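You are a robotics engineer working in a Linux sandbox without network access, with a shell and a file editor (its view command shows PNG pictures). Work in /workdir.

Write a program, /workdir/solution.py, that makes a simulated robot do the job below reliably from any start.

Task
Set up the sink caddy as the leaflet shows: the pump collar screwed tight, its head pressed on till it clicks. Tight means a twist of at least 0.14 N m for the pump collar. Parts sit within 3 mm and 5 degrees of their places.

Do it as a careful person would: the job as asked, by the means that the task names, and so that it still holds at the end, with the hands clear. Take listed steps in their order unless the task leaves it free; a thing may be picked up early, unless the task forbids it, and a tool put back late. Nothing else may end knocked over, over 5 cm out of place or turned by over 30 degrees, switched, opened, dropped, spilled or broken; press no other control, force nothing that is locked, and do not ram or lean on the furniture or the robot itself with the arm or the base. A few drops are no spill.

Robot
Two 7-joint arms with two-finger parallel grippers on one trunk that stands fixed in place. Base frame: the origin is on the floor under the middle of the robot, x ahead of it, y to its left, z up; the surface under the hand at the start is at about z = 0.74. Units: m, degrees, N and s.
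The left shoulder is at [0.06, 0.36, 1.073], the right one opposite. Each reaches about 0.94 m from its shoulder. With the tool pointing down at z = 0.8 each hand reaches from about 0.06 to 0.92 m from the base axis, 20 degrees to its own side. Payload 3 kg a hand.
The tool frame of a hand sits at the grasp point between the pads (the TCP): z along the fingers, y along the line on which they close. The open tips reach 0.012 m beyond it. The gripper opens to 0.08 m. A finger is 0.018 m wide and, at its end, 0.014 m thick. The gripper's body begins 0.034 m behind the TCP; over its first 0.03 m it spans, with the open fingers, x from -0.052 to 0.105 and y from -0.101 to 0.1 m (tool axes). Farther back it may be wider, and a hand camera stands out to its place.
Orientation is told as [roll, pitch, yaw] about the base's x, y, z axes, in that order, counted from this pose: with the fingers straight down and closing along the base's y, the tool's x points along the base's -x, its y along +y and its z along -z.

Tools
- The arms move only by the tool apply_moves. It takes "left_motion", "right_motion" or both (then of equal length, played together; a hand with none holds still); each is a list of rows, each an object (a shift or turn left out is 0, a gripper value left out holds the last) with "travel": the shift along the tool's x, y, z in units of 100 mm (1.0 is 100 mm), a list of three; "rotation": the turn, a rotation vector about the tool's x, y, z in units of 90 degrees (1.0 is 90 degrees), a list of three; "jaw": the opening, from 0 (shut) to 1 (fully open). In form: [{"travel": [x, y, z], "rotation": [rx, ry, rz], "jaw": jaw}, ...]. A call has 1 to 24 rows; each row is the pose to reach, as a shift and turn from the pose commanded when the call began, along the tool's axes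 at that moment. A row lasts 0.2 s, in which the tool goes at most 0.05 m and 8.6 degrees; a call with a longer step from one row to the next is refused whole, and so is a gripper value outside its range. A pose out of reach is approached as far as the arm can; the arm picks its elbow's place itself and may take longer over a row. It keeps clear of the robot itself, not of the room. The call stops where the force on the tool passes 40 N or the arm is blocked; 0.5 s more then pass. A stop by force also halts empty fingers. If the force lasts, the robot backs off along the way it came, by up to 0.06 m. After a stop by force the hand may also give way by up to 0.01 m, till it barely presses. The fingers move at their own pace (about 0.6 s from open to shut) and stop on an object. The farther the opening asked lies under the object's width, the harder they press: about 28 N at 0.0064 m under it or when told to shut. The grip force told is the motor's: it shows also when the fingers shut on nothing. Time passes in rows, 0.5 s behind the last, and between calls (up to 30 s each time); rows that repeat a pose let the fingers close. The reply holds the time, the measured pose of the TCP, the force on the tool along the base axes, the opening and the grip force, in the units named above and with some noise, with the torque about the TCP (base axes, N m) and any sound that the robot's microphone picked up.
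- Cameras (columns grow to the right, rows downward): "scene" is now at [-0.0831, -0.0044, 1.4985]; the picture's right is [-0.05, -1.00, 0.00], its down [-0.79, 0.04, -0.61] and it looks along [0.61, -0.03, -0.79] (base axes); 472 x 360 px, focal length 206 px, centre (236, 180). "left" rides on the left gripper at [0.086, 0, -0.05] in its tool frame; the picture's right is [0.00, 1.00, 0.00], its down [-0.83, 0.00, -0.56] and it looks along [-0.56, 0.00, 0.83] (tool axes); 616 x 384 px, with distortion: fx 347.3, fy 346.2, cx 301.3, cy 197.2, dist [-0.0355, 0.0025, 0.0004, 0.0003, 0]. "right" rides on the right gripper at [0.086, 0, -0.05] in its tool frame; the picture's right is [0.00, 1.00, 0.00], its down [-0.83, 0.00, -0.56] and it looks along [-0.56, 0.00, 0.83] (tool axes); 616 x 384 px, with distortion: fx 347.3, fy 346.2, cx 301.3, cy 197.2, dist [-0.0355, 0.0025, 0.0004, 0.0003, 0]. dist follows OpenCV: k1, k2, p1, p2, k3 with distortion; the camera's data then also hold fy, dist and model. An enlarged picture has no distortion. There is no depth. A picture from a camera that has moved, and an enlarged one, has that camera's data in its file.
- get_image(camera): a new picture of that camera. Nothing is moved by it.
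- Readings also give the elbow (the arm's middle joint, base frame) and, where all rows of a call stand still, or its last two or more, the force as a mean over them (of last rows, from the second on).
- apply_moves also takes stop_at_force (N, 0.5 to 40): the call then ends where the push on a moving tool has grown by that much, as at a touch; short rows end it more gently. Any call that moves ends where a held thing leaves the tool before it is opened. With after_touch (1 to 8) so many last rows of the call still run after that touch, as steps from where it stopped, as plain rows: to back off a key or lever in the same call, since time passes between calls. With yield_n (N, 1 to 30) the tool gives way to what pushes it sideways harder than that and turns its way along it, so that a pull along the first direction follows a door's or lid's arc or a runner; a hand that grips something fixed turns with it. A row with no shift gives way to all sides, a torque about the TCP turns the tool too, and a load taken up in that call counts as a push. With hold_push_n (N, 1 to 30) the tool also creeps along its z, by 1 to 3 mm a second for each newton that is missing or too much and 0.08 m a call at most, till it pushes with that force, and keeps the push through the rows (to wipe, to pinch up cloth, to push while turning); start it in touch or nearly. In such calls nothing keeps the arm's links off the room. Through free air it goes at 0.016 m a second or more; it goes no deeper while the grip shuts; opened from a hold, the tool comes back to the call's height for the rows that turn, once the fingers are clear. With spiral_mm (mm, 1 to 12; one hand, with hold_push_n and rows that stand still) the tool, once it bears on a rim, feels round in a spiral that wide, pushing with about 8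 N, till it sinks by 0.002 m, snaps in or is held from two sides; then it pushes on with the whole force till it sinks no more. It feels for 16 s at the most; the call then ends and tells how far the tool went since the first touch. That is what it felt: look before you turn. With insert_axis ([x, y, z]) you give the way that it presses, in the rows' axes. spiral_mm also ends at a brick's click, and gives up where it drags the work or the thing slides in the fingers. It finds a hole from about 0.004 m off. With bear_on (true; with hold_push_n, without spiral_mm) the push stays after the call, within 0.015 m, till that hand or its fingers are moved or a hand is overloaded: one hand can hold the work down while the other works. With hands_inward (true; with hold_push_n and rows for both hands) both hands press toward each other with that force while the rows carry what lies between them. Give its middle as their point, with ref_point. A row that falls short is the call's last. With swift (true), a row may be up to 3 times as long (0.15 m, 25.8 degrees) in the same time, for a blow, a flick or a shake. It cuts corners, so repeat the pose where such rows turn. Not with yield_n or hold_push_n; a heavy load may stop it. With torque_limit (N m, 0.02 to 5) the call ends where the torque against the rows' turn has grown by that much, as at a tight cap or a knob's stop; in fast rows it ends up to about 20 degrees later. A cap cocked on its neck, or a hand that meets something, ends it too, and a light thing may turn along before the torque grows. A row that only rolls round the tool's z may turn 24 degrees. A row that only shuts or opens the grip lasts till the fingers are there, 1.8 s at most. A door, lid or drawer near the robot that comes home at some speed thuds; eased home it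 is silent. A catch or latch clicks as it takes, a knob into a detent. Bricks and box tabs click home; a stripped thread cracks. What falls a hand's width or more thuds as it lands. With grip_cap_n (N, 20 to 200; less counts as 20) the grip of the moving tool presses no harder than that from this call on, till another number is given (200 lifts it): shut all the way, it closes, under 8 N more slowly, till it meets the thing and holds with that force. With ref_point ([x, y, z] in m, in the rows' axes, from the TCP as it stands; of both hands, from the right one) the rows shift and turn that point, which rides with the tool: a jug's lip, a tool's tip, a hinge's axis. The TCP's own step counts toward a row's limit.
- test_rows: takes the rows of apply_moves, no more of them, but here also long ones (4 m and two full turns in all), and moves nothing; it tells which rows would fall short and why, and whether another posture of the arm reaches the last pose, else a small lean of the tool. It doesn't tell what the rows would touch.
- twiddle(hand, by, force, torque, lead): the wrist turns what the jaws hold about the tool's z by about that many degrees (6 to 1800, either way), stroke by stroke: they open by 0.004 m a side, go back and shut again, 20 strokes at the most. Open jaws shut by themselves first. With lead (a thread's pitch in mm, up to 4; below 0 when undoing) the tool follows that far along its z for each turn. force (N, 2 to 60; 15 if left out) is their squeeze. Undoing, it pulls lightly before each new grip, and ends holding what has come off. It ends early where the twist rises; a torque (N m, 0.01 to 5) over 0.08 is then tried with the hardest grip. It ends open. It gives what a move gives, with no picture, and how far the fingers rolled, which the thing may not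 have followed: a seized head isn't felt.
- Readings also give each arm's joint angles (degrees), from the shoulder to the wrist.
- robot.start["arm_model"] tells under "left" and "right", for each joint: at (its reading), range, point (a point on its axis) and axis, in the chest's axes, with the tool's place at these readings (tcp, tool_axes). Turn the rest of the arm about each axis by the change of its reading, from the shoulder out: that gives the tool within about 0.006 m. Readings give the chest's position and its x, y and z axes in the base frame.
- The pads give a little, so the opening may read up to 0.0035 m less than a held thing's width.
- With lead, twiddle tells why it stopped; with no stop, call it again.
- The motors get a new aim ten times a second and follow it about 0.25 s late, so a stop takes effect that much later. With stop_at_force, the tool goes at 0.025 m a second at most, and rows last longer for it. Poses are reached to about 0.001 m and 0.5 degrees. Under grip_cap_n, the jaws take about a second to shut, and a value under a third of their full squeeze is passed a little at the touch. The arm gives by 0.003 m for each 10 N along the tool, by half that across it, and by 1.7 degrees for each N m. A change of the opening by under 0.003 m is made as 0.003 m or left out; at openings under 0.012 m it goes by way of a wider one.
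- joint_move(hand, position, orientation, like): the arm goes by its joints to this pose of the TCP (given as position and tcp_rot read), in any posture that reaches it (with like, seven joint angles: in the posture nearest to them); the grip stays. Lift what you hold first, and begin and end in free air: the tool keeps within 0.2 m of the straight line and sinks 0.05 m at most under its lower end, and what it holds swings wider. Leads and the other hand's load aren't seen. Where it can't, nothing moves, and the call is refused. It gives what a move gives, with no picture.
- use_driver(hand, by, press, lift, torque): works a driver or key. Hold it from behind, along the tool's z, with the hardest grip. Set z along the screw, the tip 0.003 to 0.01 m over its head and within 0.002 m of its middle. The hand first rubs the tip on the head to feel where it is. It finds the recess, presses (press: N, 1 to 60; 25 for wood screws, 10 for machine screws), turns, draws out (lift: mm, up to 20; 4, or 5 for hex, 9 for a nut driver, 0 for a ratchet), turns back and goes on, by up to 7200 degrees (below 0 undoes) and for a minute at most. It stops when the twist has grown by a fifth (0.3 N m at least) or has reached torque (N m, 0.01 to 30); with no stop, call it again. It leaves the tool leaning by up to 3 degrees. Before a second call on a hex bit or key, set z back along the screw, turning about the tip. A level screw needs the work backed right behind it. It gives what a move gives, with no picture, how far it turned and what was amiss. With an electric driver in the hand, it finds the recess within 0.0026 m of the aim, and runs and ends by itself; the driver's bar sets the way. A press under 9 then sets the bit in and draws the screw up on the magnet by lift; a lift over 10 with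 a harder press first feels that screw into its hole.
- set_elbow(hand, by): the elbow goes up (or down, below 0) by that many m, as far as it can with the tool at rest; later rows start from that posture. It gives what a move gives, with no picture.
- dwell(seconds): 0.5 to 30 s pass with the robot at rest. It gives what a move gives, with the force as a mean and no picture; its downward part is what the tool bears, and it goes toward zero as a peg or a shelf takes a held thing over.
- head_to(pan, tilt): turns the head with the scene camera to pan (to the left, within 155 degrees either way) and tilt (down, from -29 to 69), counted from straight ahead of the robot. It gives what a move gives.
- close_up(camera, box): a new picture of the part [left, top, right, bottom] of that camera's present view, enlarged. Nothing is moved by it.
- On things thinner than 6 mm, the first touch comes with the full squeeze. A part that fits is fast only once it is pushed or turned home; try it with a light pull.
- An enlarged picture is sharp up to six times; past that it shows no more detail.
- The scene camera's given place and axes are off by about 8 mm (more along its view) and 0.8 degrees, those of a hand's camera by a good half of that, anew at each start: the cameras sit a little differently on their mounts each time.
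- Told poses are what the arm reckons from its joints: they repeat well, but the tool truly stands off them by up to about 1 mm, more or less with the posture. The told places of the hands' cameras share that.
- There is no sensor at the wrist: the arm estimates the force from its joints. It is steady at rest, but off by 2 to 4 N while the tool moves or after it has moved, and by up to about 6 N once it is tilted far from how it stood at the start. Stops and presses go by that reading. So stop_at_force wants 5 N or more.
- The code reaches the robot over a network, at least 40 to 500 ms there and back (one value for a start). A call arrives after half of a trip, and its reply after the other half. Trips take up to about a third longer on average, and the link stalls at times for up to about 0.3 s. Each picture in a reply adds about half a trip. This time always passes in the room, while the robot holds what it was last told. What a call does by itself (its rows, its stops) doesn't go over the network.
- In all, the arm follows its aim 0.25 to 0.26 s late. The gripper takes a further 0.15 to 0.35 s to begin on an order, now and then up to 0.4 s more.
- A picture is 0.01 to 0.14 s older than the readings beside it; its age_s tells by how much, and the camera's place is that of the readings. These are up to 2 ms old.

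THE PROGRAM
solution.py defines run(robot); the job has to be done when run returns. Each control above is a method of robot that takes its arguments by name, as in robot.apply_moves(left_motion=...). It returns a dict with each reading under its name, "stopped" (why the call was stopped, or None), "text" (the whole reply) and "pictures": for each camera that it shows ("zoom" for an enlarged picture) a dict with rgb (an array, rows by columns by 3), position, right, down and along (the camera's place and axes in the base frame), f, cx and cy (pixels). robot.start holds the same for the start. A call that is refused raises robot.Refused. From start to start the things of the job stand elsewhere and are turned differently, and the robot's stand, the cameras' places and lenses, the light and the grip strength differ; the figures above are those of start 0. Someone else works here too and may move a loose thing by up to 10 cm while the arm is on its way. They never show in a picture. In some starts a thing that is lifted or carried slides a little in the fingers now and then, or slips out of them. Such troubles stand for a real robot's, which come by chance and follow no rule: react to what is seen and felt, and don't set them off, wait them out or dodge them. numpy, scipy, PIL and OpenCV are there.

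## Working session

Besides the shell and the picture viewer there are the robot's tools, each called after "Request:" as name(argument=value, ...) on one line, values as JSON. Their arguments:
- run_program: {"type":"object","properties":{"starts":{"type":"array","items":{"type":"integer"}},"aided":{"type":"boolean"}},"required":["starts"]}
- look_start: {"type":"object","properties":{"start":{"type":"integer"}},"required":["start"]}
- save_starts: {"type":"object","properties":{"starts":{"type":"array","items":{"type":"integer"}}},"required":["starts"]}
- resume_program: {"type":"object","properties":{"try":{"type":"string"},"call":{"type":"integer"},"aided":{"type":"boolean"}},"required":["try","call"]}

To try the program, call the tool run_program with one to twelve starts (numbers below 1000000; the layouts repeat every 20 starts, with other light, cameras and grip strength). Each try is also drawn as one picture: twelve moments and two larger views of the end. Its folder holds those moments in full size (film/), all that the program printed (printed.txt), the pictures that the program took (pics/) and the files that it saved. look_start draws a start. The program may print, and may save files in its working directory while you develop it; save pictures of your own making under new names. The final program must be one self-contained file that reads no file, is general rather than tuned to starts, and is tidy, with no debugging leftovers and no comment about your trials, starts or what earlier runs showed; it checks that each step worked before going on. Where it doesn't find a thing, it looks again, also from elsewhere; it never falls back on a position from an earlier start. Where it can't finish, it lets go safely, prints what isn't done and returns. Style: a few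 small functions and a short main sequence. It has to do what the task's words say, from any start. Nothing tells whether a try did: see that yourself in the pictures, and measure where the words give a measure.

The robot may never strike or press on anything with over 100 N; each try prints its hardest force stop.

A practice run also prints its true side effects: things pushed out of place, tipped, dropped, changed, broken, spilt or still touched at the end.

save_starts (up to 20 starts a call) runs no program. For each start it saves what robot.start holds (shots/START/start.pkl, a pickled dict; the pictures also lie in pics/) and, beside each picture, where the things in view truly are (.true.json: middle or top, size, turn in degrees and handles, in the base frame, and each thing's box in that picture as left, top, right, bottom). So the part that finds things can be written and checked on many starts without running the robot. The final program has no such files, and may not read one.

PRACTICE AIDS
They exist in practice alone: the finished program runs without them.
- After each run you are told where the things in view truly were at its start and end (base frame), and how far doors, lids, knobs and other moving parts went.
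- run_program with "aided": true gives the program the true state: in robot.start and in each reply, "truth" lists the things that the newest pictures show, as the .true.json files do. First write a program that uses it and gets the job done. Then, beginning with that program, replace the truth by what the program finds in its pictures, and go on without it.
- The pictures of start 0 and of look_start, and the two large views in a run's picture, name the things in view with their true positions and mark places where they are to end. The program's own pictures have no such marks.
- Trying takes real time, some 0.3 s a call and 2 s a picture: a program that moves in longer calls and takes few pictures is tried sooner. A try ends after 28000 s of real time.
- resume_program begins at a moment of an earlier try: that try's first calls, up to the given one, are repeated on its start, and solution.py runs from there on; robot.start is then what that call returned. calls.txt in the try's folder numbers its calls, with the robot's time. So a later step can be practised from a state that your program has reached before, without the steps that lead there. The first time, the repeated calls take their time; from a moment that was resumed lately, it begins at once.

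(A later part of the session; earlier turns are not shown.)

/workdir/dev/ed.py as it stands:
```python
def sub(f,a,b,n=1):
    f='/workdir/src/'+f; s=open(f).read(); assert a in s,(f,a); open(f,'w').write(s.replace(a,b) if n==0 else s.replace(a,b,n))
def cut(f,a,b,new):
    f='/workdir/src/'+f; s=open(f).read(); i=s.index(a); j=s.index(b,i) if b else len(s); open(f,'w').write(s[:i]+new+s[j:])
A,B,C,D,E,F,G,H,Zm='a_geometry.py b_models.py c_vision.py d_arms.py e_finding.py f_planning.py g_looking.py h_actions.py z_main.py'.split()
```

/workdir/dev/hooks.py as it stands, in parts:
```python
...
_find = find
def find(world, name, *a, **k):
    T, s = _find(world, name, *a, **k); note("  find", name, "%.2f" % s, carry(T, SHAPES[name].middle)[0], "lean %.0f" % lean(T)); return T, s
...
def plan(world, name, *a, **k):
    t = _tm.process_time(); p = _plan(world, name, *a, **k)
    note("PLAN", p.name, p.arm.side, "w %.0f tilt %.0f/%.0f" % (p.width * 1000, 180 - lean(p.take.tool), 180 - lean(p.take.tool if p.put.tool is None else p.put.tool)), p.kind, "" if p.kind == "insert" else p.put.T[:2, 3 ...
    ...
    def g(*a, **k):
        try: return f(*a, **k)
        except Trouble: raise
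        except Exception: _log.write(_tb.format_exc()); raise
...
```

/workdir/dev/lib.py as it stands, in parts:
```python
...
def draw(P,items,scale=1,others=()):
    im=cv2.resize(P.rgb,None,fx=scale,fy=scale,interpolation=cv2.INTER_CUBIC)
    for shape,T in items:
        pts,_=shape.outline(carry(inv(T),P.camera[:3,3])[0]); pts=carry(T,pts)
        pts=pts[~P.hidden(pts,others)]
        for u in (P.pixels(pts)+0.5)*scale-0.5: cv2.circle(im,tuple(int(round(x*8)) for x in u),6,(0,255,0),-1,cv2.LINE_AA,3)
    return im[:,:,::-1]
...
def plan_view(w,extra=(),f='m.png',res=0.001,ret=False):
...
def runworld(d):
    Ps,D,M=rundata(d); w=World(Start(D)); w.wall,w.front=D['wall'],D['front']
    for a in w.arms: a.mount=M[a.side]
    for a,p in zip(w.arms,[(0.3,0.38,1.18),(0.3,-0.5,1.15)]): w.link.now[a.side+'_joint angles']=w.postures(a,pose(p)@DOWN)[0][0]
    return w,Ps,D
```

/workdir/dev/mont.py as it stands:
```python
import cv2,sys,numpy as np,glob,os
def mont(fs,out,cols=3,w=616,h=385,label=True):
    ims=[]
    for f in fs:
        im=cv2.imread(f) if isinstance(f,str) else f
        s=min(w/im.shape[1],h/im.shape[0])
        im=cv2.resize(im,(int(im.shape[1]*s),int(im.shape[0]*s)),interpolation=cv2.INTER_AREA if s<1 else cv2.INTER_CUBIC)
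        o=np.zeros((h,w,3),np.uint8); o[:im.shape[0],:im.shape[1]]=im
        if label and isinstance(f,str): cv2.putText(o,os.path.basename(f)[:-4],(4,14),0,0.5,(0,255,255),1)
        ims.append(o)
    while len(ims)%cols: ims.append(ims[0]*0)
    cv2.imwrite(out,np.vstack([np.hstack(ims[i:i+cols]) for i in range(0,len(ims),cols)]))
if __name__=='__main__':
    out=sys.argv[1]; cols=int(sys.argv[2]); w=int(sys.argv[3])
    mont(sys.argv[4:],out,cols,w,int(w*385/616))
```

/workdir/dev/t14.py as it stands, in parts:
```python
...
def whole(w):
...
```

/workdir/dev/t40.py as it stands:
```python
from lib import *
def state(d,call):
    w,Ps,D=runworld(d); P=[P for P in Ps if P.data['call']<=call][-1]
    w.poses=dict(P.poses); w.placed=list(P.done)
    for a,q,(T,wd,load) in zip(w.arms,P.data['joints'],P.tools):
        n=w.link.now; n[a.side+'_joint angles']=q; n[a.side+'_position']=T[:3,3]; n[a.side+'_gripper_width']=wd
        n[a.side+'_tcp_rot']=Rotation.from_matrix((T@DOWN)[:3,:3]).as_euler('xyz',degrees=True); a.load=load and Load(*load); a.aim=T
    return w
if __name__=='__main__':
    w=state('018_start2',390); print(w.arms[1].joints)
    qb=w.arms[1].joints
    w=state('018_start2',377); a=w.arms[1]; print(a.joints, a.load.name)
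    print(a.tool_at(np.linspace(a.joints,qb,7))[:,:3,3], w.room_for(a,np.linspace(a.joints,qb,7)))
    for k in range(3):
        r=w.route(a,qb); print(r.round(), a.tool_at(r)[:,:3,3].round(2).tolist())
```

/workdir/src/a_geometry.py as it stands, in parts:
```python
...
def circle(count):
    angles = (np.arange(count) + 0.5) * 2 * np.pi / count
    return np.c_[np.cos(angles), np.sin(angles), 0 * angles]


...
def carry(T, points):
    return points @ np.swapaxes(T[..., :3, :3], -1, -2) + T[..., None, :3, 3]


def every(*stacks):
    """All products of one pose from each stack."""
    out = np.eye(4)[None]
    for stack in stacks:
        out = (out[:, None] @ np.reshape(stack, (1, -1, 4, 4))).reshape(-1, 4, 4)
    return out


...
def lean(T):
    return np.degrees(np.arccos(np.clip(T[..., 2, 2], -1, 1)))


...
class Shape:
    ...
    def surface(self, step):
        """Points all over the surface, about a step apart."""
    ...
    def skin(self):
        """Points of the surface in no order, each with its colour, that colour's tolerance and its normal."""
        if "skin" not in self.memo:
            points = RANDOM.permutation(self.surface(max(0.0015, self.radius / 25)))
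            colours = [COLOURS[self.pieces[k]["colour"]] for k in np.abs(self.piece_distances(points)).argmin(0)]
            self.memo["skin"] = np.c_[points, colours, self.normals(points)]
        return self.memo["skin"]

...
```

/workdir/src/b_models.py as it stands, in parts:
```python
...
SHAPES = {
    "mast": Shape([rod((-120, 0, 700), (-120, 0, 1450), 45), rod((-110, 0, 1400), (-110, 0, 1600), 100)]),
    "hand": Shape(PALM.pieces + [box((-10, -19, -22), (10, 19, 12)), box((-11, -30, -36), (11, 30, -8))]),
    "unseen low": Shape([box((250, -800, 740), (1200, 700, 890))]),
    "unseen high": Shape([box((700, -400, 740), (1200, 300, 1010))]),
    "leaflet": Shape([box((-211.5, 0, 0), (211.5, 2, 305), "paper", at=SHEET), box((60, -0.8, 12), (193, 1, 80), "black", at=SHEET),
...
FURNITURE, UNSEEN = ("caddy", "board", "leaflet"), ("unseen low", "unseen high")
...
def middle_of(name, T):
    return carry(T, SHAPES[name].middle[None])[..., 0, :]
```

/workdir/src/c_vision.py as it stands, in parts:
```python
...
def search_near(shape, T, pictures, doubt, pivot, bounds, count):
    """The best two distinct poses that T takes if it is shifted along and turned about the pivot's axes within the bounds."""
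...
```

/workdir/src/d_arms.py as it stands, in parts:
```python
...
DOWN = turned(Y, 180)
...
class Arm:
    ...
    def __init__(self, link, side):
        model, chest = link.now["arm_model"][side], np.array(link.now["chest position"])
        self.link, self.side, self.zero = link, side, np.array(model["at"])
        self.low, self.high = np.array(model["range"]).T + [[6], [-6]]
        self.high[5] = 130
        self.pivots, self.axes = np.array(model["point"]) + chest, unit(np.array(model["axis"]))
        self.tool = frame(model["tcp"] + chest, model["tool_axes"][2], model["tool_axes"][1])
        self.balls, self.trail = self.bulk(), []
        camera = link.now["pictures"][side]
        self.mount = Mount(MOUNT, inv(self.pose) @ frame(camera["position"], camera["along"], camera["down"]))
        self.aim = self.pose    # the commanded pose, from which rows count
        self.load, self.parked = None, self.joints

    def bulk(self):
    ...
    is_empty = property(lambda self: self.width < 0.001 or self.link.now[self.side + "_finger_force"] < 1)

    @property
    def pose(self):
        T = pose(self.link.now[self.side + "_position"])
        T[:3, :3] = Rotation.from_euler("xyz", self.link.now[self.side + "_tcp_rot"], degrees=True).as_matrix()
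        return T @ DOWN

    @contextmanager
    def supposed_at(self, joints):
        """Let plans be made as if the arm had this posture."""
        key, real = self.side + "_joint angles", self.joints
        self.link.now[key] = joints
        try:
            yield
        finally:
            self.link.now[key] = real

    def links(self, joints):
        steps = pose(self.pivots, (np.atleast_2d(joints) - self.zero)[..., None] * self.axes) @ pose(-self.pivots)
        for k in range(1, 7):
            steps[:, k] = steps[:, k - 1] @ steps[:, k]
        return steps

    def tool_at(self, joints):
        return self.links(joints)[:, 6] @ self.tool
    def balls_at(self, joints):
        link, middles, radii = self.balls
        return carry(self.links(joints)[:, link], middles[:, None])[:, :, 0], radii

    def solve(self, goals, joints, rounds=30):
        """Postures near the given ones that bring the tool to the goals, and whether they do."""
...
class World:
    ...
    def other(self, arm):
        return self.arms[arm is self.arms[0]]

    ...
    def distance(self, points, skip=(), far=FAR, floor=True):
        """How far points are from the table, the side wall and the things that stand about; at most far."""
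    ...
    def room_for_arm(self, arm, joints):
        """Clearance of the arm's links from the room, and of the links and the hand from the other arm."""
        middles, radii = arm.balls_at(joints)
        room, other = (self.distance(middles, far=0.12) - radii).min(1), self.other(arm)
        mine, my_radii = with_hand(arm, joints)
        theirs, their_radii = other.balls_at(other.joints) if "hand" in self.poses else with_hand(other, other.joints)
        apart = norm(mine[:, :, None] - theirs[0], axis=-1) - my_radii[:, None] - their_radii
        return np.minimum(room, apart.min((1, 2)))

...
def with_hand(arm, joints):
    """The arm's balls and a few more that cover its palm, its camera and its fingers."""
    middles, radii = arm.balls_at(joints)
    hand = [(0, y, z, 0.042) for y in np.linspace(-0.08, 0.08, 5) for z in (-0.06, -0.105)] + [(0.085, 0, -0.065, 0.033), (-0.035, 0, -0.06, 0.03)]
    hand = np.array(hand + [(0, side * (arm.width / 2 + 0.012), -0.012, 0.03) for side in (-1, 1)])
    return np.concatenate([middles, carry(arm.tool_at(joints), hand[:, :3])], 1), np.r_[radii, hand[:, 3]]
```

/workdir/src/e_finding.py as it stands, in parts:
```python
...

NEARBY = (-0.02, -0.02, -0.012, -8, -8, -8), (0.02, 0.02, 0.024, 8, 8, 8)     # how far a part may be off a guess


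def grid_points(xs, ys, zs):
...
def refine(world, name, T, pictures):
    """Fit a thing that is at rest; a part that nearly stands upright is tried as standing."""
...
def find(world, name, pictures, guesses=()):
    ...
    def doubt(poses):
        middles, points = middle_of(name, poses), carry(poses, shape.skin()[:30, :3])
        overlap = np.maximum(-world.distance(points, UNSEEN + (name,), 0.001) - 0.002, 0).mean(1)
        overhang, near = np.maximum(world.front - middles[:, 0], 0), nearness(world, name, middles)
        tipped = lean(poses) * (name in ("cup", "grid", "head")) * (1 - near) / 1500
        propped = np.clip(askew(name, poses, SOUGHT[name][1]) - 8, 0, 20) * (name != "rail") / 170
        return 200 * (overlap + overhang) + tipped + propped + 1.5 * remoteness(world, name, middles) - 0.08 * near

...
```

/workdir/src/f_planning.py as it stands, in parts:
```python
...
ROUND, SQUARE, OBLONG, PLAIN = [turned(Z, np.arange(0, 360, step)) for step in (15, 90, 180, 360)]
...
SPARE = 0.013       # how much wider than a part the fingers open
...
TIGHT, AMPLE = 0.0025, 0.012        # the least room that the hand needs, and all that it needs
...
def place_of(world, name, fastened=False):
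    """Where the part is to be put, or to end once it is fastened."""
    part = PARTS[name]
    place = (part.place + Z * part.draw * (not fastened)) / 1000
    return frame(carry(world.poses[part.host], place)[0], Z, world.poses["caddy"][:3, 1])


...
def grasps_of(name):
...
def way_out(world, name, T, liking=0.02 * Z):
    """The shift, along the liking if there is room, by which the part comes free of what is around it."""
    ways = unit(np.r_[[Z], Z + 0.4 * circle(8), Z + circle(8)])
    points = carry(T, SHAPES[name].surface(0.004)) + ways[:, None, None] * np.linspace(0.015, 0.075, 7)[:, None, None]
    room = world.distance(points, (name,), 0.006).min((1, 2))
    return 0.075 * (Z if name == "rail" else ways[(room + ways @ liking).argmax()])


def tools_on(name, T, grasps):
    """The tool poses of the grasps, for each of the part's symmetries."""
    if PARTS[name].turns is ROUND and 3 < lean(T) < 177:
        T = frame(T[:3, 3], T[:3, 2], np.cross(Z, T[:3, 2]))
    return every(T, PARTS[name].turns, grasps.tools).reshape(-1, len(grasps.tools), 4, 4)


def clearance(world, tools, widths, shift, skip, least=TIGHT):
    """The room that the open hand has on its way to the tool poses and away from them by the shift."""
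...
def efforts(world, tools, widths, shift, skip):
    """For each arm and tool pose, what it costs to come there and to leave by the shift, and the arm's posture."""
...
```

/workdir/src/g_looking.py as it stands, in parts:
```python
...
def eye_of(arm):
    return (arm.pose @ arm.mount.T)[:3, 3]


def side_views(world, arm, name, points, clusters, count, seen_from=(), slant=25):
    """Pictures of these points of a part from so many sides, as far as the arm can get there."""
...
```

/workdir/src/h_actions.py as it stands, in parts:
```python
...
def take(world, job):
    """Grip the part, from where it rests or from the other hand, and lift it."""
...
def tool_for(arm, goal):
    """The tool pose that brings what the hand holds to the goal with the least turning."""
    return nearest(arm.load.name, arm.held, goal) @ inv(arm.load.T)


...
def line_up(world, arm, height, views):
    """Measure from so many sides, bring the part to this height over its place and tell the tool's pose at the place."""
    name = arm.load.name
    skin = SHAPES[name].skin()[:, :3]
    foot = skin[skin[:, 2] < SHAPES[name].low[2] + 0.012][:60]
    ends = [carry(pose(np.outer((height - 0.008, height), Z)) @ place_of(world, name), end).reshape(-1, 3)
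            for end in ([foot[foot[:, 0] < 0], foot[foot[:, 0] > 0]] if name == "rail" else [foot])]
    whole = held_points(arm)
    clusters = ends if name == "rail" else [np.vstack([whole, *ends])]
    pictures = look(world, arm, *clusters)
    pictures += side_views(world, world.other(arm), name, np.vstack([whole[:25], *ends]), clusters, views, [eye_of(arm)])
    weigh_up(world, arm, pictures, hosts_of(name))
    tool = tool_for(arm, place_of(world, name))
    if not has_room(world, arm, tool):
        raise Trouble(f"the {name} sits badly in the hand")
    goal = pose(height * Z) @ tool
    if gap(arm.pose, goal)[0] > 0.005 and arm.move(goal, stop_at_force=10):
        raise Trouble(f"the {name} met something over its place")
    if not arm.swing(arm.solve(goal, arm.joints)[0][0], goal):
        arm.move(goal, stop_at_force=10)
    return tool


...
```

```bash
cd /workdir && for s in 26 28 29 38; do echo "== $s"; grep -E "PLAN|TROUBLE|DROP|find (brush|bottle)" runs/028_start$s/log.txt | cut -c1-120 | awk -v s=$s '{print}' | grep -E "DROP|TROUBLE|find|PLAN (bottle|brush)" | head -22; done; ls runs/028_start26/film | tail -3
```

```text
== 26
 117.2 #55   find bottle 0.57 [0.6184, 0.0846, 0.8014] lean 0
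 117.2 #55   find brush 0.52 [0.5644, 0.4406, 0.7902] lean 0
 261.8 #123 PLAN bottle left w 50 tilt 0/0 insert  2s
 632.0 #289 DROP head askew
 640.6 #294 TROUBLE the head slipped out of the fingers
1153.5 #523 TROUBLE the grid is not where it was
1237.3 #558   find brush 0.58 [0.5642, 0.4404, 0.7905] lean 0
1628.5 #759 DROP cup askew
1639.1 #764 TROUBLE the cup slipped out of the fingers
1889.0 #884 PLAN brush left w 30 tilt 15/15 insert  3s
1923.6 #902 DROP brush over
1930.1 #906 TROUBLE the brush slipped out of the fingers
2011.2 #944   find brush 0.17 [0.4941, -0.2168, 0.8119] lean 0
2040.2 #952   find brush 0.19 [0.4951, -0.2161, 0.8084] lean 8
2070.8 #960   find brush 0.23 [0.4999, -0.2123, 0.8093] lean 22
2104.0 #968   find brush 0.22 [0.4994, -0.2128, 0.8089] lean 20
2104.0 #968 TROUBLE the brush was not found
2135.1 #969 TROUBLE the brush was not found
2214.5 #1014   find brush 0.20 [0.4969, -0.2156, 0.8077] lean 11
2251.1 #1022   find brush 0.19 [0.4941, -0.2183, 0.8088] lean 4
2288.3 #1030   find brush 0.21 [0.4957, -0.2148, 0.8079] lean 11
2323.0 #1038   find brush 0.20 [0.4948, -0.2137, 0.8078] lean 11
== 28
 117.0 #56   find bottle 0.60 [0.5123, 0.0386, 0.8016] lean 0
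 117.0 #56   find brush 0.51 [0.6131, 0.2773, 0.778] lean 0
 289.8 #122 PLAN bottle right w 50 tilt 0/0 insert  3s
 316.4 #137 DROP bottle over
 323.3 #141 TROUBLE the bottle slipped out of the fingers
 397.1 #179   find bottle 0.16 [0.5021, -0.179, 0.8033] lean 98
 417.3 #187   find bottle 0.20 [0.4991, -0.1736, 0.799] lean 102
 444.6 #195   find bottle 0.33 [0.4988, -0.1626, 0.7869] lean 100
 477.5 #203   find bottle 0.46 [0.4999, -0.1608, 0.7859] lean 100
 487.6 #204 TROUBLE no way to move the bottle
 548.5 #228 TROUBLE no way to move the bottle
 606.2 #253 TROUBLE no way to move the bottle
 668.0 #278 TROUBLE no way to move the bottle
 724.2 #304 TROUBLE no way to move the bottle
 782.1 #330 TROUBLE no way to move the bottle
 844.7 #354 TROUBLE no way to move the bottle
== 29
 110.6 #60   find bottle 0.55 [0.8452, 0.3645, 0.7894] lean 0
 110.6 #60   find brush 0.46 [0.7224, 0.1182, 0.7902] lean 0
 167.5 #79   find brush 0.46 [0.7231, 0.1183, 0.7901] lean 0
 273.0 #133 PLAN bottle left w 50 tilt 0/0 insert  2s
 291.8 #147 DROP bottle askew
 298.7 #152 TROUBLE the bottle slipped out of the fingers
 386.8 #193   find bottle 0.49 [0.8214, 0.275, 0.7665] lean 90
 455.4 #211 TROUBLE no way to move the bottle
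 518.7 #236 TROUBLE no way to move the bottle
 629.9 #285 TROUBLE no way to move the bottle
 695.8 #310 TROUBLE no way to move the bottle
 761.5 #335 TROUBLE no way to move the bottle
 827.1 #360 TROUBLE no way to move the bottle
 890.9 #385 TROUBLE no way to move the bottle
== 38
 111.4 #55   find bottle 0.56 [0.7385, -0.0373, 0.7893] lean 0
 111.4 #55   find brush 0.45 [0.7199, 0.3051, 0.7781] lean 0
 170.5 #74   find bottle 0.55 [0.7375, -0.0379, 0.7892] lean 0
 269.4 #118   find brush 0.44 [0.7202, 0.3051, 0.778] lean 0
 299.4 #129 PLAN bottle right w 50 tilt 0/0 insert  2s
 318.4 #143 DROP bottle askew
 325.6 #148 TROUBLE the bottle slipped out of the fingers
 415.6 #189   find bottle 0.52 [0.7788, -0.1242, 0.7662] lean 89
 453.2 #203 TROUBLE no way to move the bottle
 516.2 #228 TROUBLE no way to move the bottle
 578.9 #253 TROUBLE no way to move the bottle
 641.1 #279 PLAN bottle right w 50 tilt 21/20 set down [0.481, -0.2005] 25s
 711.8 #311 PLAN bottle right w 50 tilt 44/45 insert  2s
 846.2 #384 DROP collar askew
 853.2 #389 TROUBLE the collar slipped out of the fingers
1484.9 #720 DROP scourer midway
1495.5 #727 TROUBLE the scourer slipped out of the fingers
1830.4 #923 PLAN brush left w 30 tilt 15/15 set down [0.481, -0.13] 3s
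1893.1 #961 PLAN brush right w 30 tilt 0/0 insert  3s
09_2209s.png
10_2781s.png
11_3419s.png
```

```bash
cd /workdir && ls runs/028_start26/o*.jpg | tail -3; ls runs/028_start28/o*.jpg | tail -12; ls runs/028_start29/o*.jpg | tail -12; grep -n "SURE brush" -A8 runs/028_start26/log.txt | grep "fit brush" | head -5 | cut -c1-140; grep -n "SURE bottle" -A8 runs/028_start2[89]/log.txt runs/028_start38/log.txt | grep "fit bottle" | cut -c1-170 | head -20
```

```text
runs/028_start26/o470.jpg
runs/028_start26/o471.jpg
runs/028_start26/o472.jpg
runs/028_start28/o103.jpg
runs/028_start28/o104.jpg
runs/028_start28/o105.jpg
runs/028_start28/o106.jpg
runs/028_start28/o107.jpg
runs/028_start28/o108.jpg
runs/028_start28/o109.jpg
runs/028_start28/o110.jpg
runs/028_start28/o111.jpg
runs/028_start28/o112.jpg
runs/028_start28/o113.jpg
runs/028_start28/o114.jpg
runs/028_start29/o106.jpg
runs/028_start29/o107.jpg
runs/028_start29/o108.jpg
runs/028_start29/o109.jpg
runs/028_start29/o110.jpg
runs/028_start29/o111.jpg
runs/028_start29/o112.jpg
runs/028_start29/o113.jpg
runs/028_start29/o114.jpg
runs/028_start29/o115.jpg
runs/028_start29/o116.jpg
runs/028_start29/o117.jpg
196- 239.9 #114   fit brush 39-42 0.63 d [-0.7, -0.3, 1.3] [0.1, -0.5, 0.6] at [0.5637, 0.4403, 0.7915] lean 0.5
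197- 239.9 #114   fit brush 39-42 0.62 d [0.3, 0.1, 0.3] [-0.0, -0.0, 3.0] at [0.564, 0.4404, 0.7903] lean 0.0
675-1278.2 #566   fit brush 187-190 0.66 d [-0.3, -0.1, 1.0] [-0.2, 0.0, -0.0] at [0.5639, 0.4404, 0.7914] lean 0.2
676-1278.2 #566   fit brush 187-190 0.65 d [-0.0, 0.0, 0.3] [-0.0, -0.0, -2.2] at [0.5639, 0.4404, 0.7903] lean 0.0
1014-2040.2 #952   fit brush 305-308 0.16 d [-0.1, -0.1, -2.0] [2.4, -4.1, -0.1] at [0.494, -0.217, 0.8099] lean 4.7
runs/028_start28/log.txt-168- 177.6 #73   fit bottle 19-22 0.82 d [-0.2, -0.4, -0.7] [0.0, -0.1, 0.2] at [0.5121, 0.0382, 0.8009] lean 0.2
runs/028_start28/log.txt-169- 177.6 #73   fit bottle 19-22 0.83 d [0.0, -0.0, -0.2] [0.0, -0.0, -0.0] at [0.5121, 0.0382, 0.8013] lean 0.0
runs/028_start28/log.txt-297- 417.3 #187   fit bottle 61-64 0.28 d [0.2, 0.5, 0.0] [-0.4, 0.9, -0.9] at [0.5023, -0.1785, 0.8033] lean 97.8
runs/028_start28/log.txt-298- 417.3 #187   fit bottle 51-64 0.25 d [-1.0, -0.8, 1.0] [-1.6, 1.8, 1.6] at [0.5005, -0.178, 0.8013] lean 98.7
runs/028_start28/log.txt-299- 417.3 #187   fit bottle 51-64 0.20 d [-1.0, 1.0, -1.0] [-0.2, -0.9, -2.2] at [0.4991, -0.1736, 0.799] lean 101.8
runs/028_start28/log.txt-300- 417.3 #187   fit bottle 51-64 0.21 d [0.2, -0.2, -0.1] [-0.2, -0.3, 0.8] at [0.4989, -0.1801, 0.7999] lean 90.8
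runs/028_start28/log.txt-301- 417.3 #187   fit bottle 51-64 0.21 d [-0.5, -0.4, -0.0] [1.0, 0.4, 0.7] at [0.5017, -0.1789, 0.8033] lean 98.6
runs/028_start28/log.txt-302- 417.3 #187   fit bottle 51-64 0.21 d [0.3, 1.6, -0.5] [-2.3, 1.5, 0.7] at [0.4983, -0.1805, 0.7989] lean 94.9
runs/028_start29/log.txt-255- 255.8 #123   fit bottle 39-42 0.68 d [0.7, -0.9, -0.5] [-0.1, -0.2, 1.5] at [0.8459, 0.3635, 0.7889] lean 0.2
runs/028_start29/log.txt-256- 255.8 #123   fit bottle 39-42 0.68 d [0.1, -0.1, -0.1] [-0.0, -0.0, -0.0] at [0.846, 0.3634, 0.7894] lean 0.0
runs/028_start29/log.txt-367- 424.2 #201   fit bottle 61-64 0.65 d [0.6, -0.2, -0.5] [-0.4, -0.1, -0.4] at [0.822, 0.2748, 0.766] lean 89.6
runs/028_start38/log.txt-170- 170.5 #74   fit bottle 19-22 0.58 d [-0.4, -0.5, -1.4] [0.2, -0.3, 0.8] at [0.738, -0.0378, 0.788] lean 0.4
runs/028_start38/log.txt-171- 170.5 #74   fit bottle 19-22 0.55 d [-0.6, -0.1, -0.3] [0.0, 0.0, -0.2] at [0.7375, -0.0379, 0.7892] lean 0.0
runs/028_start38/log.txt-172- 170.5 #74   fit bottle 19-22 0.57 d [-0.1, -0.1, -1.6] [-0.3, -0.5, -0.5] at [0.738, -0.0378, 0.7881] lean 0.4
runs/028_start38/log.txt-361- 447.6 #201   fit bottle 61-64 0.80 d [-0.1, 0.7, -0.9] [0.7, 0.4, 0.2] at [0.7787, -0.1235, 0.7653] lean 89.3
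runs/028_start38/log.txt-479- 707.5 #310   fit bottle 91-94 0.87 d [-0.2, -0.1, 0.2] [-1.2, 0.5, 0.4] at [0.4804, -0.2503, 0.7653] lean 89.0
```

```bash
cd /workdir && python3 dev/mont.py m.png 4 460 runs/028_start26/o30[5-8].jpg runs/028_start28/o06[1-2].jpg runs/028_start28/o07[1-2].jpg runs/028_start29/o06[1-4].jpg runs/028_start38/o06[1-4].jpg
```

```text
(no output)
```

View /workdir/m.png

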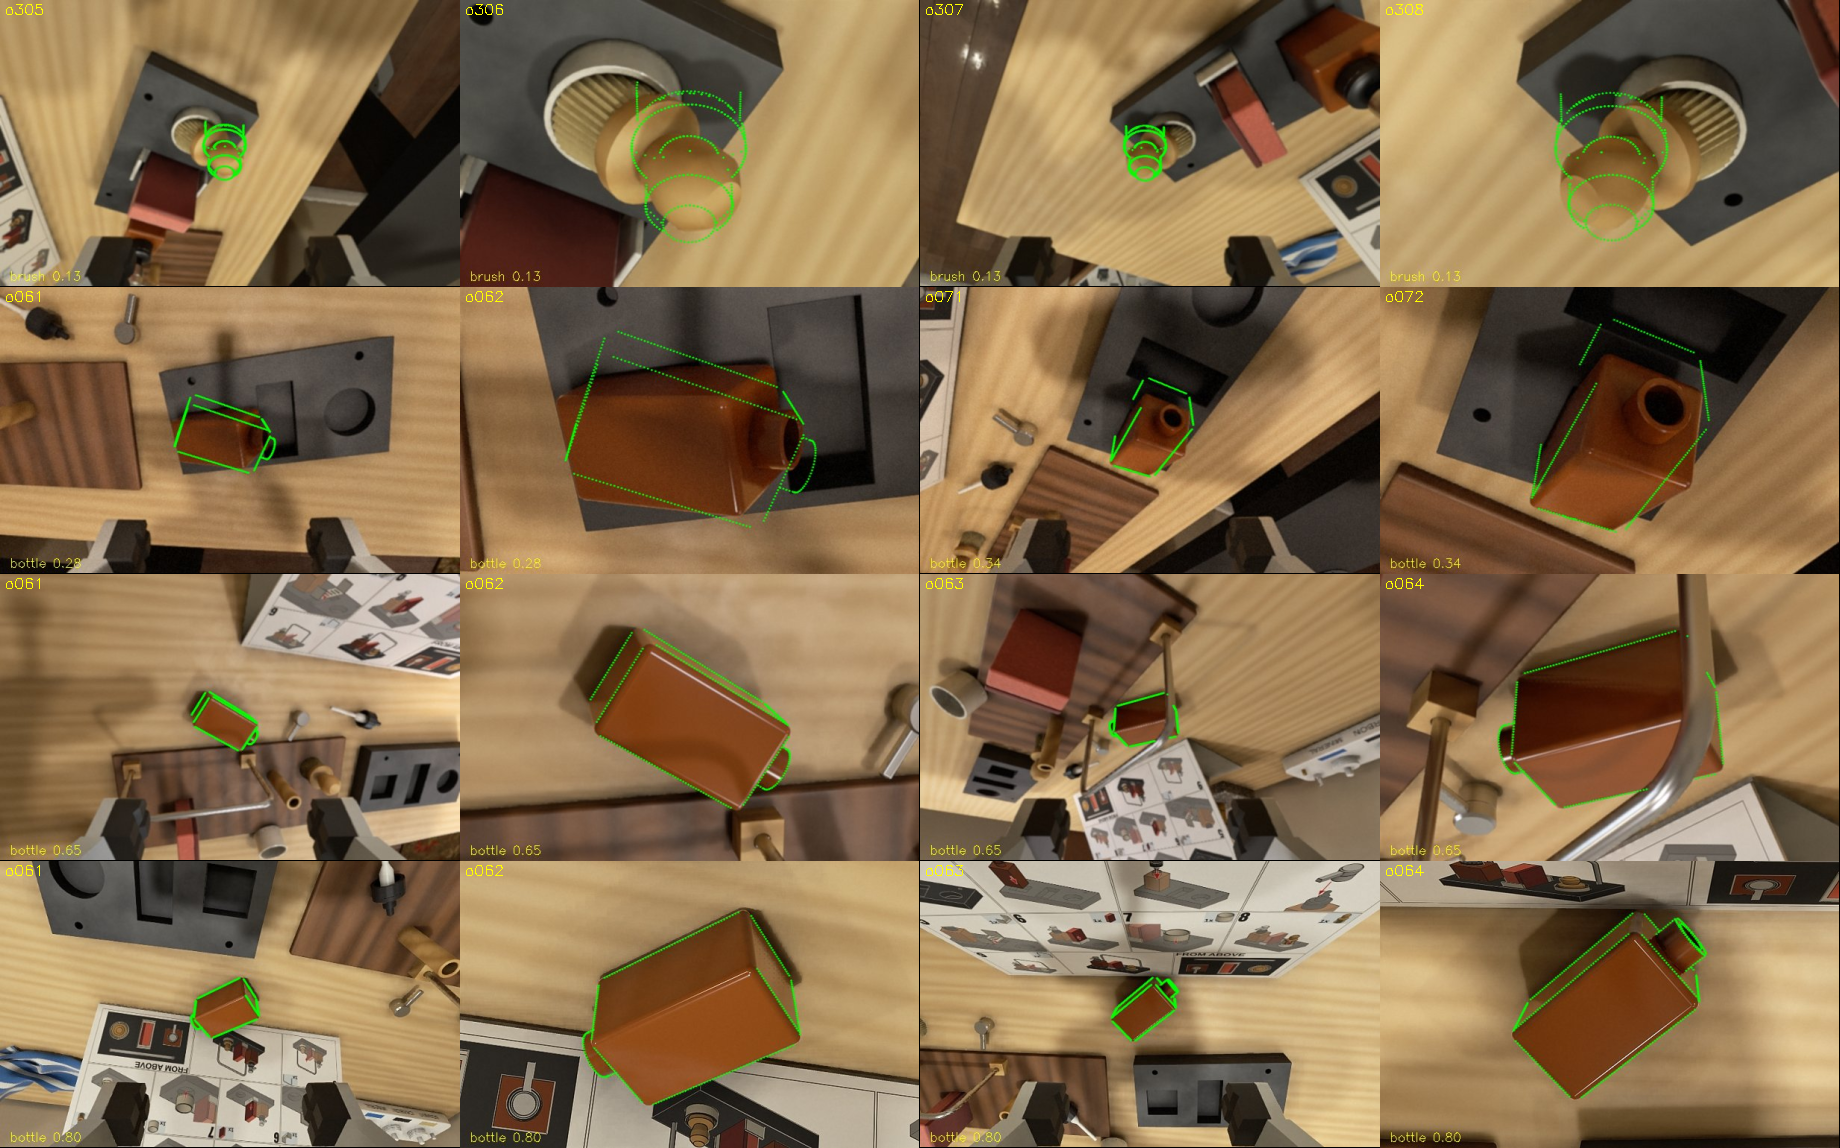

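```bash
cd /workdir/dev && export OPENBLAS_NUM_THREADS=1 && python3 - <<'E'
from ed import *
# ---- the watching arm leaves room
sub(D,'''        self.load, self.parked = None, self.joints
''','''        self.load, self.parked, self.claims = None, self.joints, []
''')
sub(D,'''    def links(self, joints):''','''    @contextmanager
    def bound_for(self, tool):
        """Have the other arm leave room for this one to go on to the tool pose."""
        self.claims = list(self.solve(tool, self.joints)[0])
        try:
            yield
        finally:
            self.claims = []

    def links(self, joints):''')
sub(D,'''        theirs, their_radii = other.balls_at(other.joints) if "hand" in self.poses else with_hand(other, other.joints)
        apart = norm(mine[:, :, None] - theirs[0], axis=-1) - my_radii[:, None] - their_radii
        return np.minimum(room, apart.min((1, 2)))''','''        taken = np.array([other.joints, *other.claims])
        theirs, their_radii = other.balls_at(taken) if "hand" in self.poses else with_hand(other, taken)
        apart = norm(mine[:, :, None, None] - theirs, axis=-1) - my_radii[:, None, None] - their_radii
        return np.minimum(room, apart.min((1, 2, 3)))''')
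sub(H,'''    pictures += side_views(world, world.other(arm), name, np.vstack([whole[:25], *ends]), clusters, views, [eye_of(arm)])
''','''    with arm.bound_for(tool_for(arm, place_of(world, name))):
        pictures += side_views(world, world.other(arm), name, np.vstack([whole[:25], *ends]), clusters, views, [eye_of(arm)])
''')
# ---- propped parts
sub(E,'''NEARBY = (-0.02, -0.02, -0.012, -8, -8, -8), (0.02, 0.02, 0.024, 8, 8, 8)     # how far a part may be off a guess
''','''NEARBY = (-0.02, -0.02, -0.012, -8, -8, -8), (0.02, 0.02, 0.024, 8, 8, 8)     # how far a part may be off a guess
ANY_SLANT = (-0.02, -0.02, -0.02, -65, -65, -45), (0.02, 0.02, 0.02, 65, 65, 45)    # and how far if it is propped up
''')
sub(E,'''def find(world''','''def intrusion(world, name, poses):
    """A measure of how deep the thing at these poses would be sunk into others."""
    return 200 * np.maximum(-world.distance(carry(poses, SHAPES[name].skin()[:30, :3]), UNSEEN + (name,), 0.001) - 0.002, 0).mean(1)


def find_propped(world, name, T, pictures):
    """The likeliest pose, near T but at any slant, of a part that may lean on something, and its score."""
    poses = search_near(SHAPES[name], T, pictures, lambda some: intrusion(world, name, some), pose(middle_of(name, T)), ANY_SLANT, 40000)
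    return max((refine(world, name, T, pictures) for T in poses), key=lambda found: found[1])


def find(world''')
sub(E,'''        middles, points = middle_of(name, poses), carry(poses, shape.skin()[:30, :3])
        overlap = np.maximum(-world.distance(points, UNSEEN + (name,), 0.001) - 0.002, 0).mean(1)
''','''        middles = middle_of(name, poses)
''')
sub(E,'return 200 * (overlap + overhang) + tipped','return intrusion(world, name, poses) + 200 * overhang + tipped')
E
cat > t84.py <<'E'
from t40 import *
for run,name,a,b in (('028_start26','brush',305,308),('028_start26','brush',309,312),('028_start28','bottle',61,64),('028_start28','bottle',65,68),('028_start28','bottle',69,72)):
    w,Ps,D=runworld(run); S=Ps[a:b+1]; w.poses=dict(S[0].poses); w.placed=list(S[0].done); T=w.poses[name]; s=''
    for rep in range(3):
        t=time.time(); U,sc=find_propped(w,name,T,S); s+=' | %.2f %s %3.0f'%(sc,np.round(1000*middle_of(name,U)).astype(int),lean(U))
    print(run,a,'%.2f'%refine(w,name,T,S)[1],s,'%.0fs'%(time.time()-t),flush=True)
    if a in(305,69):
        w.poses[name]=U; cv2.imwrite('/tmp/j%d.jpg'%a,draw(S[1],[(SHAPES[name],U)],1))
        try: p=plan(w,name); print(p.kind,p.name,p.width,180-lean(p.take.tool),p.take.shift)
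        except Trouble as e: print(e)
E
python3 t84.py > o1.txt 2>&1 &
cat > t85.py <<'E'
from t40 import *
for run,call in (('028_start29',211),('028_start38',203)):
    w=state(run,call); w0,Ps,D=runworld(run); P=[P for P in Ps if P.data['call']>call][0]; w.poses=dict(P.poses); [w.poses.pop(n,None) for n in UNSEEN]
    for a in w.arms: w.link.now[a.side+'_joint angles']=w0.link.now[a.side+'_joint angles']
    pickle.dump((w.poses,w.front,w.wall),open('/tmp/%s.pkl'%run,'wb'))
    T=w.poses['bottle']; g=grasps_of('bottle'); tools=tools_on('bottle',T,g)
    for sh in (way_out(w,'bottle',T),0.075*Z,0*Z):
        room=clearance(w,tools,g.widths,sh,('bottle',),-0.012); print(run,sh,np.sort(room.ravel())[::-1][:8],(room>TIGHT).sum())
    plan_view(w,f='/tmp/k%s.png'%run[-2:]); print(w.poses['leaflet'][:3,3])
E
python3 t85.py; wait; cat o1.txt; cd ..; python3 dev/mont.py m.png 2 800 /tmp/j305.jpg /tmp/j69.jpg /tmp/k29.png /tmp/k38.png
```

```text
028_start29 [0.    0.    0.075] [-0.0018 -0.0018 -0.002  -0.002  -0.0025 -0.0025 -0.0027 -0.0027] 0
028_start29 [0.    0.    0.075] [-0.0018 -0.0018 -0.002  -0.002  -0.0025 -0.0025 -0.0027 -0.0027] 0
028_start29 [0. 0. 0.] [-0.0018 -0.0018 -0.002  -0.002  -0.0021 -0.0021 -0.0022 -0.0022] 0
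[1.0029 0.0273 0.7413]
028_start38 [0.    0.    0.075] [-0.0018 -0.0018 -0.0021 -0.0021 -0.0043 -0.0043 -0.0058 -0.0058] 0
028_start38 [0.    0.    0.075] [-0.0018 -0.0018 -0.0021 -0.0021 -0.0043 -0.0043 -0.0058 -0.0058] 0
028_start38 [0. 0. 0.] [-0.0018 -0.0018 -0.0021 -0.0021 -0.0043 -0.0043 -0.0058 -0.0058] 0
[ 0.9169 -0.1091  0.7413]
028_start26 305 0.14  | 0.49 [ 507 -213  813]  40 | 0.48 [ 507 -213  813]  40 | 0.49 [ 507 -213  813]  40 3s
no way to move the brush
028_start26 309 0.21  | 0.51 [ 507 -213  813]  38 | 0.51 [ 507 -213  813]  38 | 0.51 [ 507 -213  813]  38 4s
028_start28 61 0.28  | 0.71 [ 499 -172  797]  64 | 0.71 [ 499 -172  797]  64 | 0.71 [ 499 -172  797]  64 3s
028_start28 65 0.37  | 0.63 [ 497 -159  789] 114 | 0.66 [ 497 -161  792] 115 | 0.66 [ 497 -161  792] 115 2s
028_start28 69 0.45  | 0.68 [ 497 -161  792] 115 | 0.69 [ 497 -161  792] 115 | 0.70 [ 497 -161  791] 115 3s
no way to move the bottle
```

View /workdir/m.png

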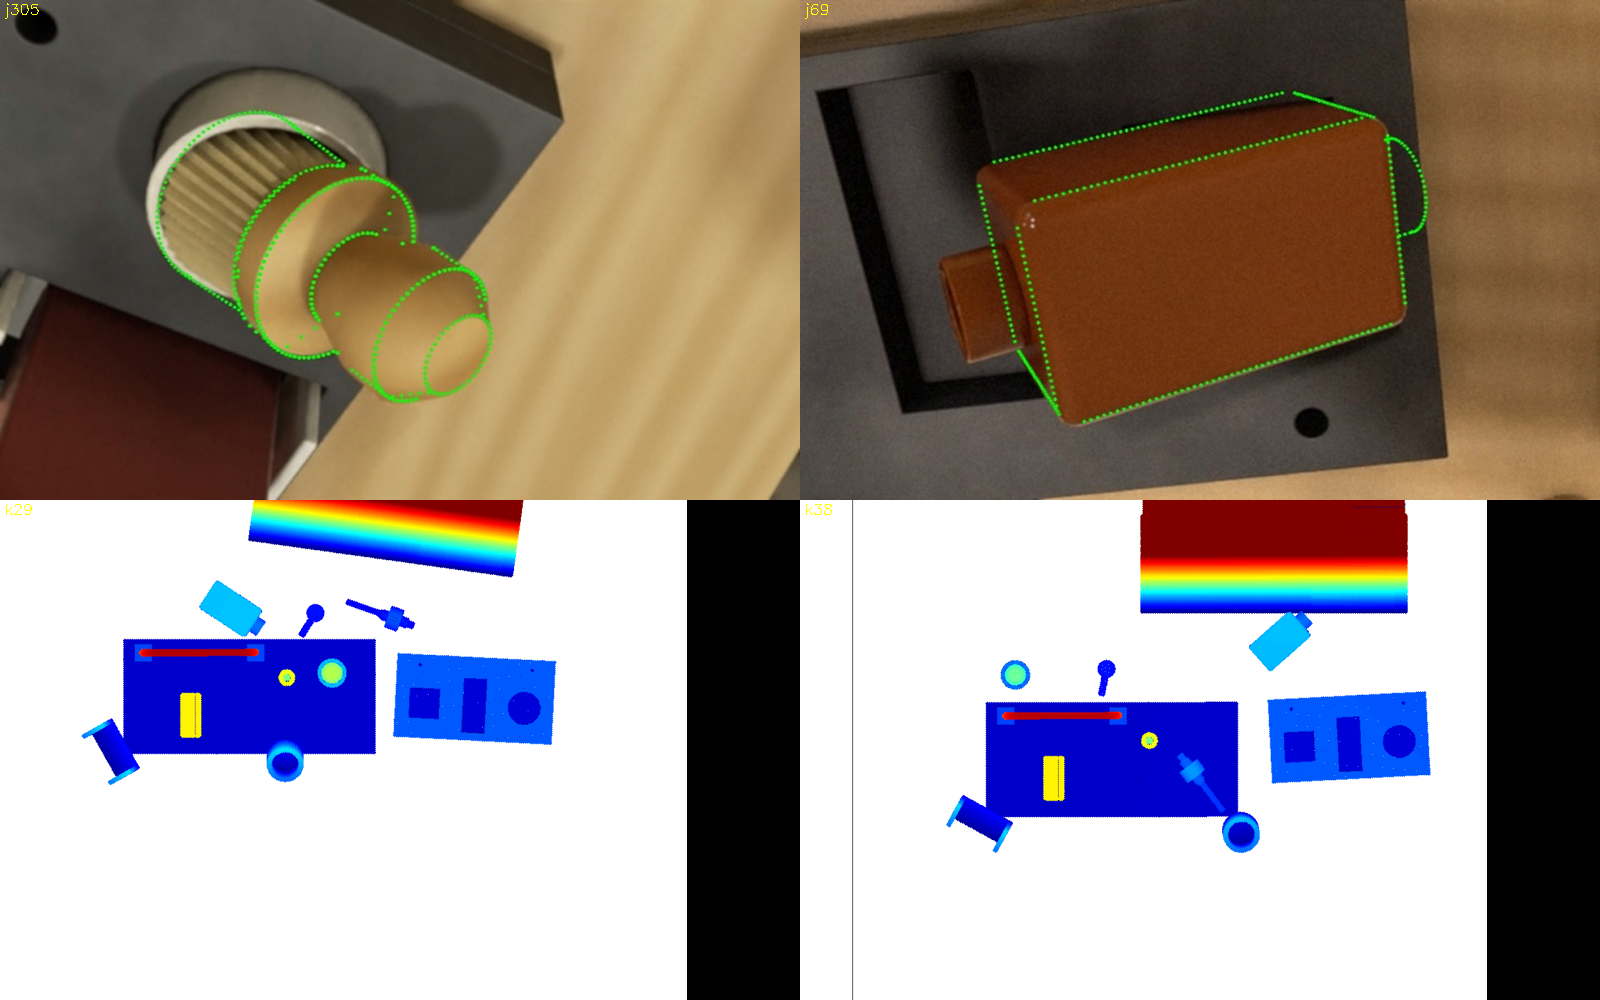

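```bash
cd /workdir/dev && export OPENBLAS_NUM_THREADS=1 && cat > t85.py <<'E'
from t40 import *
def tight(run):
    w,Ps,D=runworld(run); w.poses,w.front,w.wall=pickle.load(open('/tmp/%s.pkl'%run,'rb')); return w
if __name__=='__main__':
  for run in ('028_start29','028_start38'):
    w=tight(run); name='bottle'; T=w.poses[name]; print(sorted(w.poses))
    points, middle = carry(T, SHAPES[name].surface(0.004)), middle_of(name, T)
    slants = pose(turn=np.r_[[0 * Z], 20 * circle(6), 40 * circle(6)])
    for way in circle(12):
        s=str(way[:2])
        for length in (0.03,0.06):
            swept = points + 0.004 * Z + np.linspace(0.01, length, 8)[:, None, None] * way
            s+=' swept %.4f'%w.distance(swept, (name,), 0.002).min()
            touch = points[(points @ (way + Z / 2) + 3 * np.abs((points - middle) @ np.cross(Z, way))).argmin()]
            tools = every(pose(touch - 0.025 * way + max(points[:, 2].min() + 0.018 - touch[2], 0) * Z), slants, DOWN, ROUND[::2])
            shift=(length + 0.012) * way
            a=clearance(w,tools,-SPARE,shift,(name,))>=TIGHT; b=clearance(w, tools, -SPARE, 0 * Z, ())>=TIGHT
            costs, joints = efforts(w, tools, -SPARE, shift, (name,))
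            s+=' %d %d %d'%(a.sum(),b.sum(),np.isfinite(costs[:,b]).sum())
        print(s)
E
python3 t85.py
```

```text
['board', 'bottle', 'brush', 'caddy', 'collar', 'cup', 'grid', 'head', 'leaflet', 'mast', 'rail', 'scourer']
[0.9659 0.2588] swept 0.0020 0 0 0 swept 0.0020 0 0 0
[0.7071 0.7071] swept 0.0020 0 0 0 swept 0.0020 0 0 0
[0.2588 0.9659] swept 0.0020 4 0 0 swept 0.0020 3 0 0
[-0.2588  0.9659] swept -0.0004 16 10 1 swept -0.0060 9 10 0
[-0.7071  0.7071] swept -0.0060 12 10 0 swept -0.0060 5 10 0
[-0.9659  0.2588] swept -0.0059 11 11 0 swept -0.0060 5 11 0
[-0.9659 -0.2588] swept -0.0059 22 5 0 swept -0.0060 11 5 0
[-0.7071 -0.7071] swept -0.0059 32 24 0 swept -0.0060 15 24 0
[-0.2588 -0.9659] swept -0.0003 23 11 0 swept -0.0059 17 11 0
[ 0.2588 -0.9659] swept 0.0020 5 0 0 swept 0.0020 5 0 0
[ 0.7071 -0.7071] swept 0.0020 0 0 0 swept 0.0020 0 0 0
[ 0.9659 -0.2588] swept 0.0020 0 0 0 swept 0.0020 0 0 0
['board', 'bottle', 'brush', 'caddy', 'collar', 'cup', 'grid', 'head', 'leaflet', 'mast', 'rail', 'scourer']
[0.9659 0.2588] swept -0.0117 5 3 1 swept -0.0140 1 3 0
[0.7071 0.7071] swept -0.0050 5 4 1 swept -0.0139 1 4 0
[0.2588 0.9659] swept -0.0010 5 1 1 swept -0.0019 2 1 0
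[-0.2588  0.9659] swept 0.0020 2 0 0 swept 0.0020 2 0 0
[-0.7071  0.7071] swept 0.0020 0 0 0 swept 0.0020 0 0 0
[-0.9659  0.2588] swept 0.0020 0 0 0 swept 0.0020 0 0 0
[-0.9659 -0.2588] swept 0.0020 0 0 0 swept -0.0085 0 0 0
[-0.7071 -0.7071] swept 0.0020 0 0 0 swept 0.0020 0 0 0
[-0.2588 -0.9659] swept 0.0020 2 0 0 swept 0.0020 2 0 0
[ 0.2588 -0.9659] swept -0.0010 6 3 0 swept -0.0018 5 3 0
[ 0.7071 -0.7071] swept -0.0050 10 10 7 swept -0.0140 4 10 2
[ 0.9659 -0.2588] swept -0.0117 10 5 5 swept -0.0140 2 5 2
```

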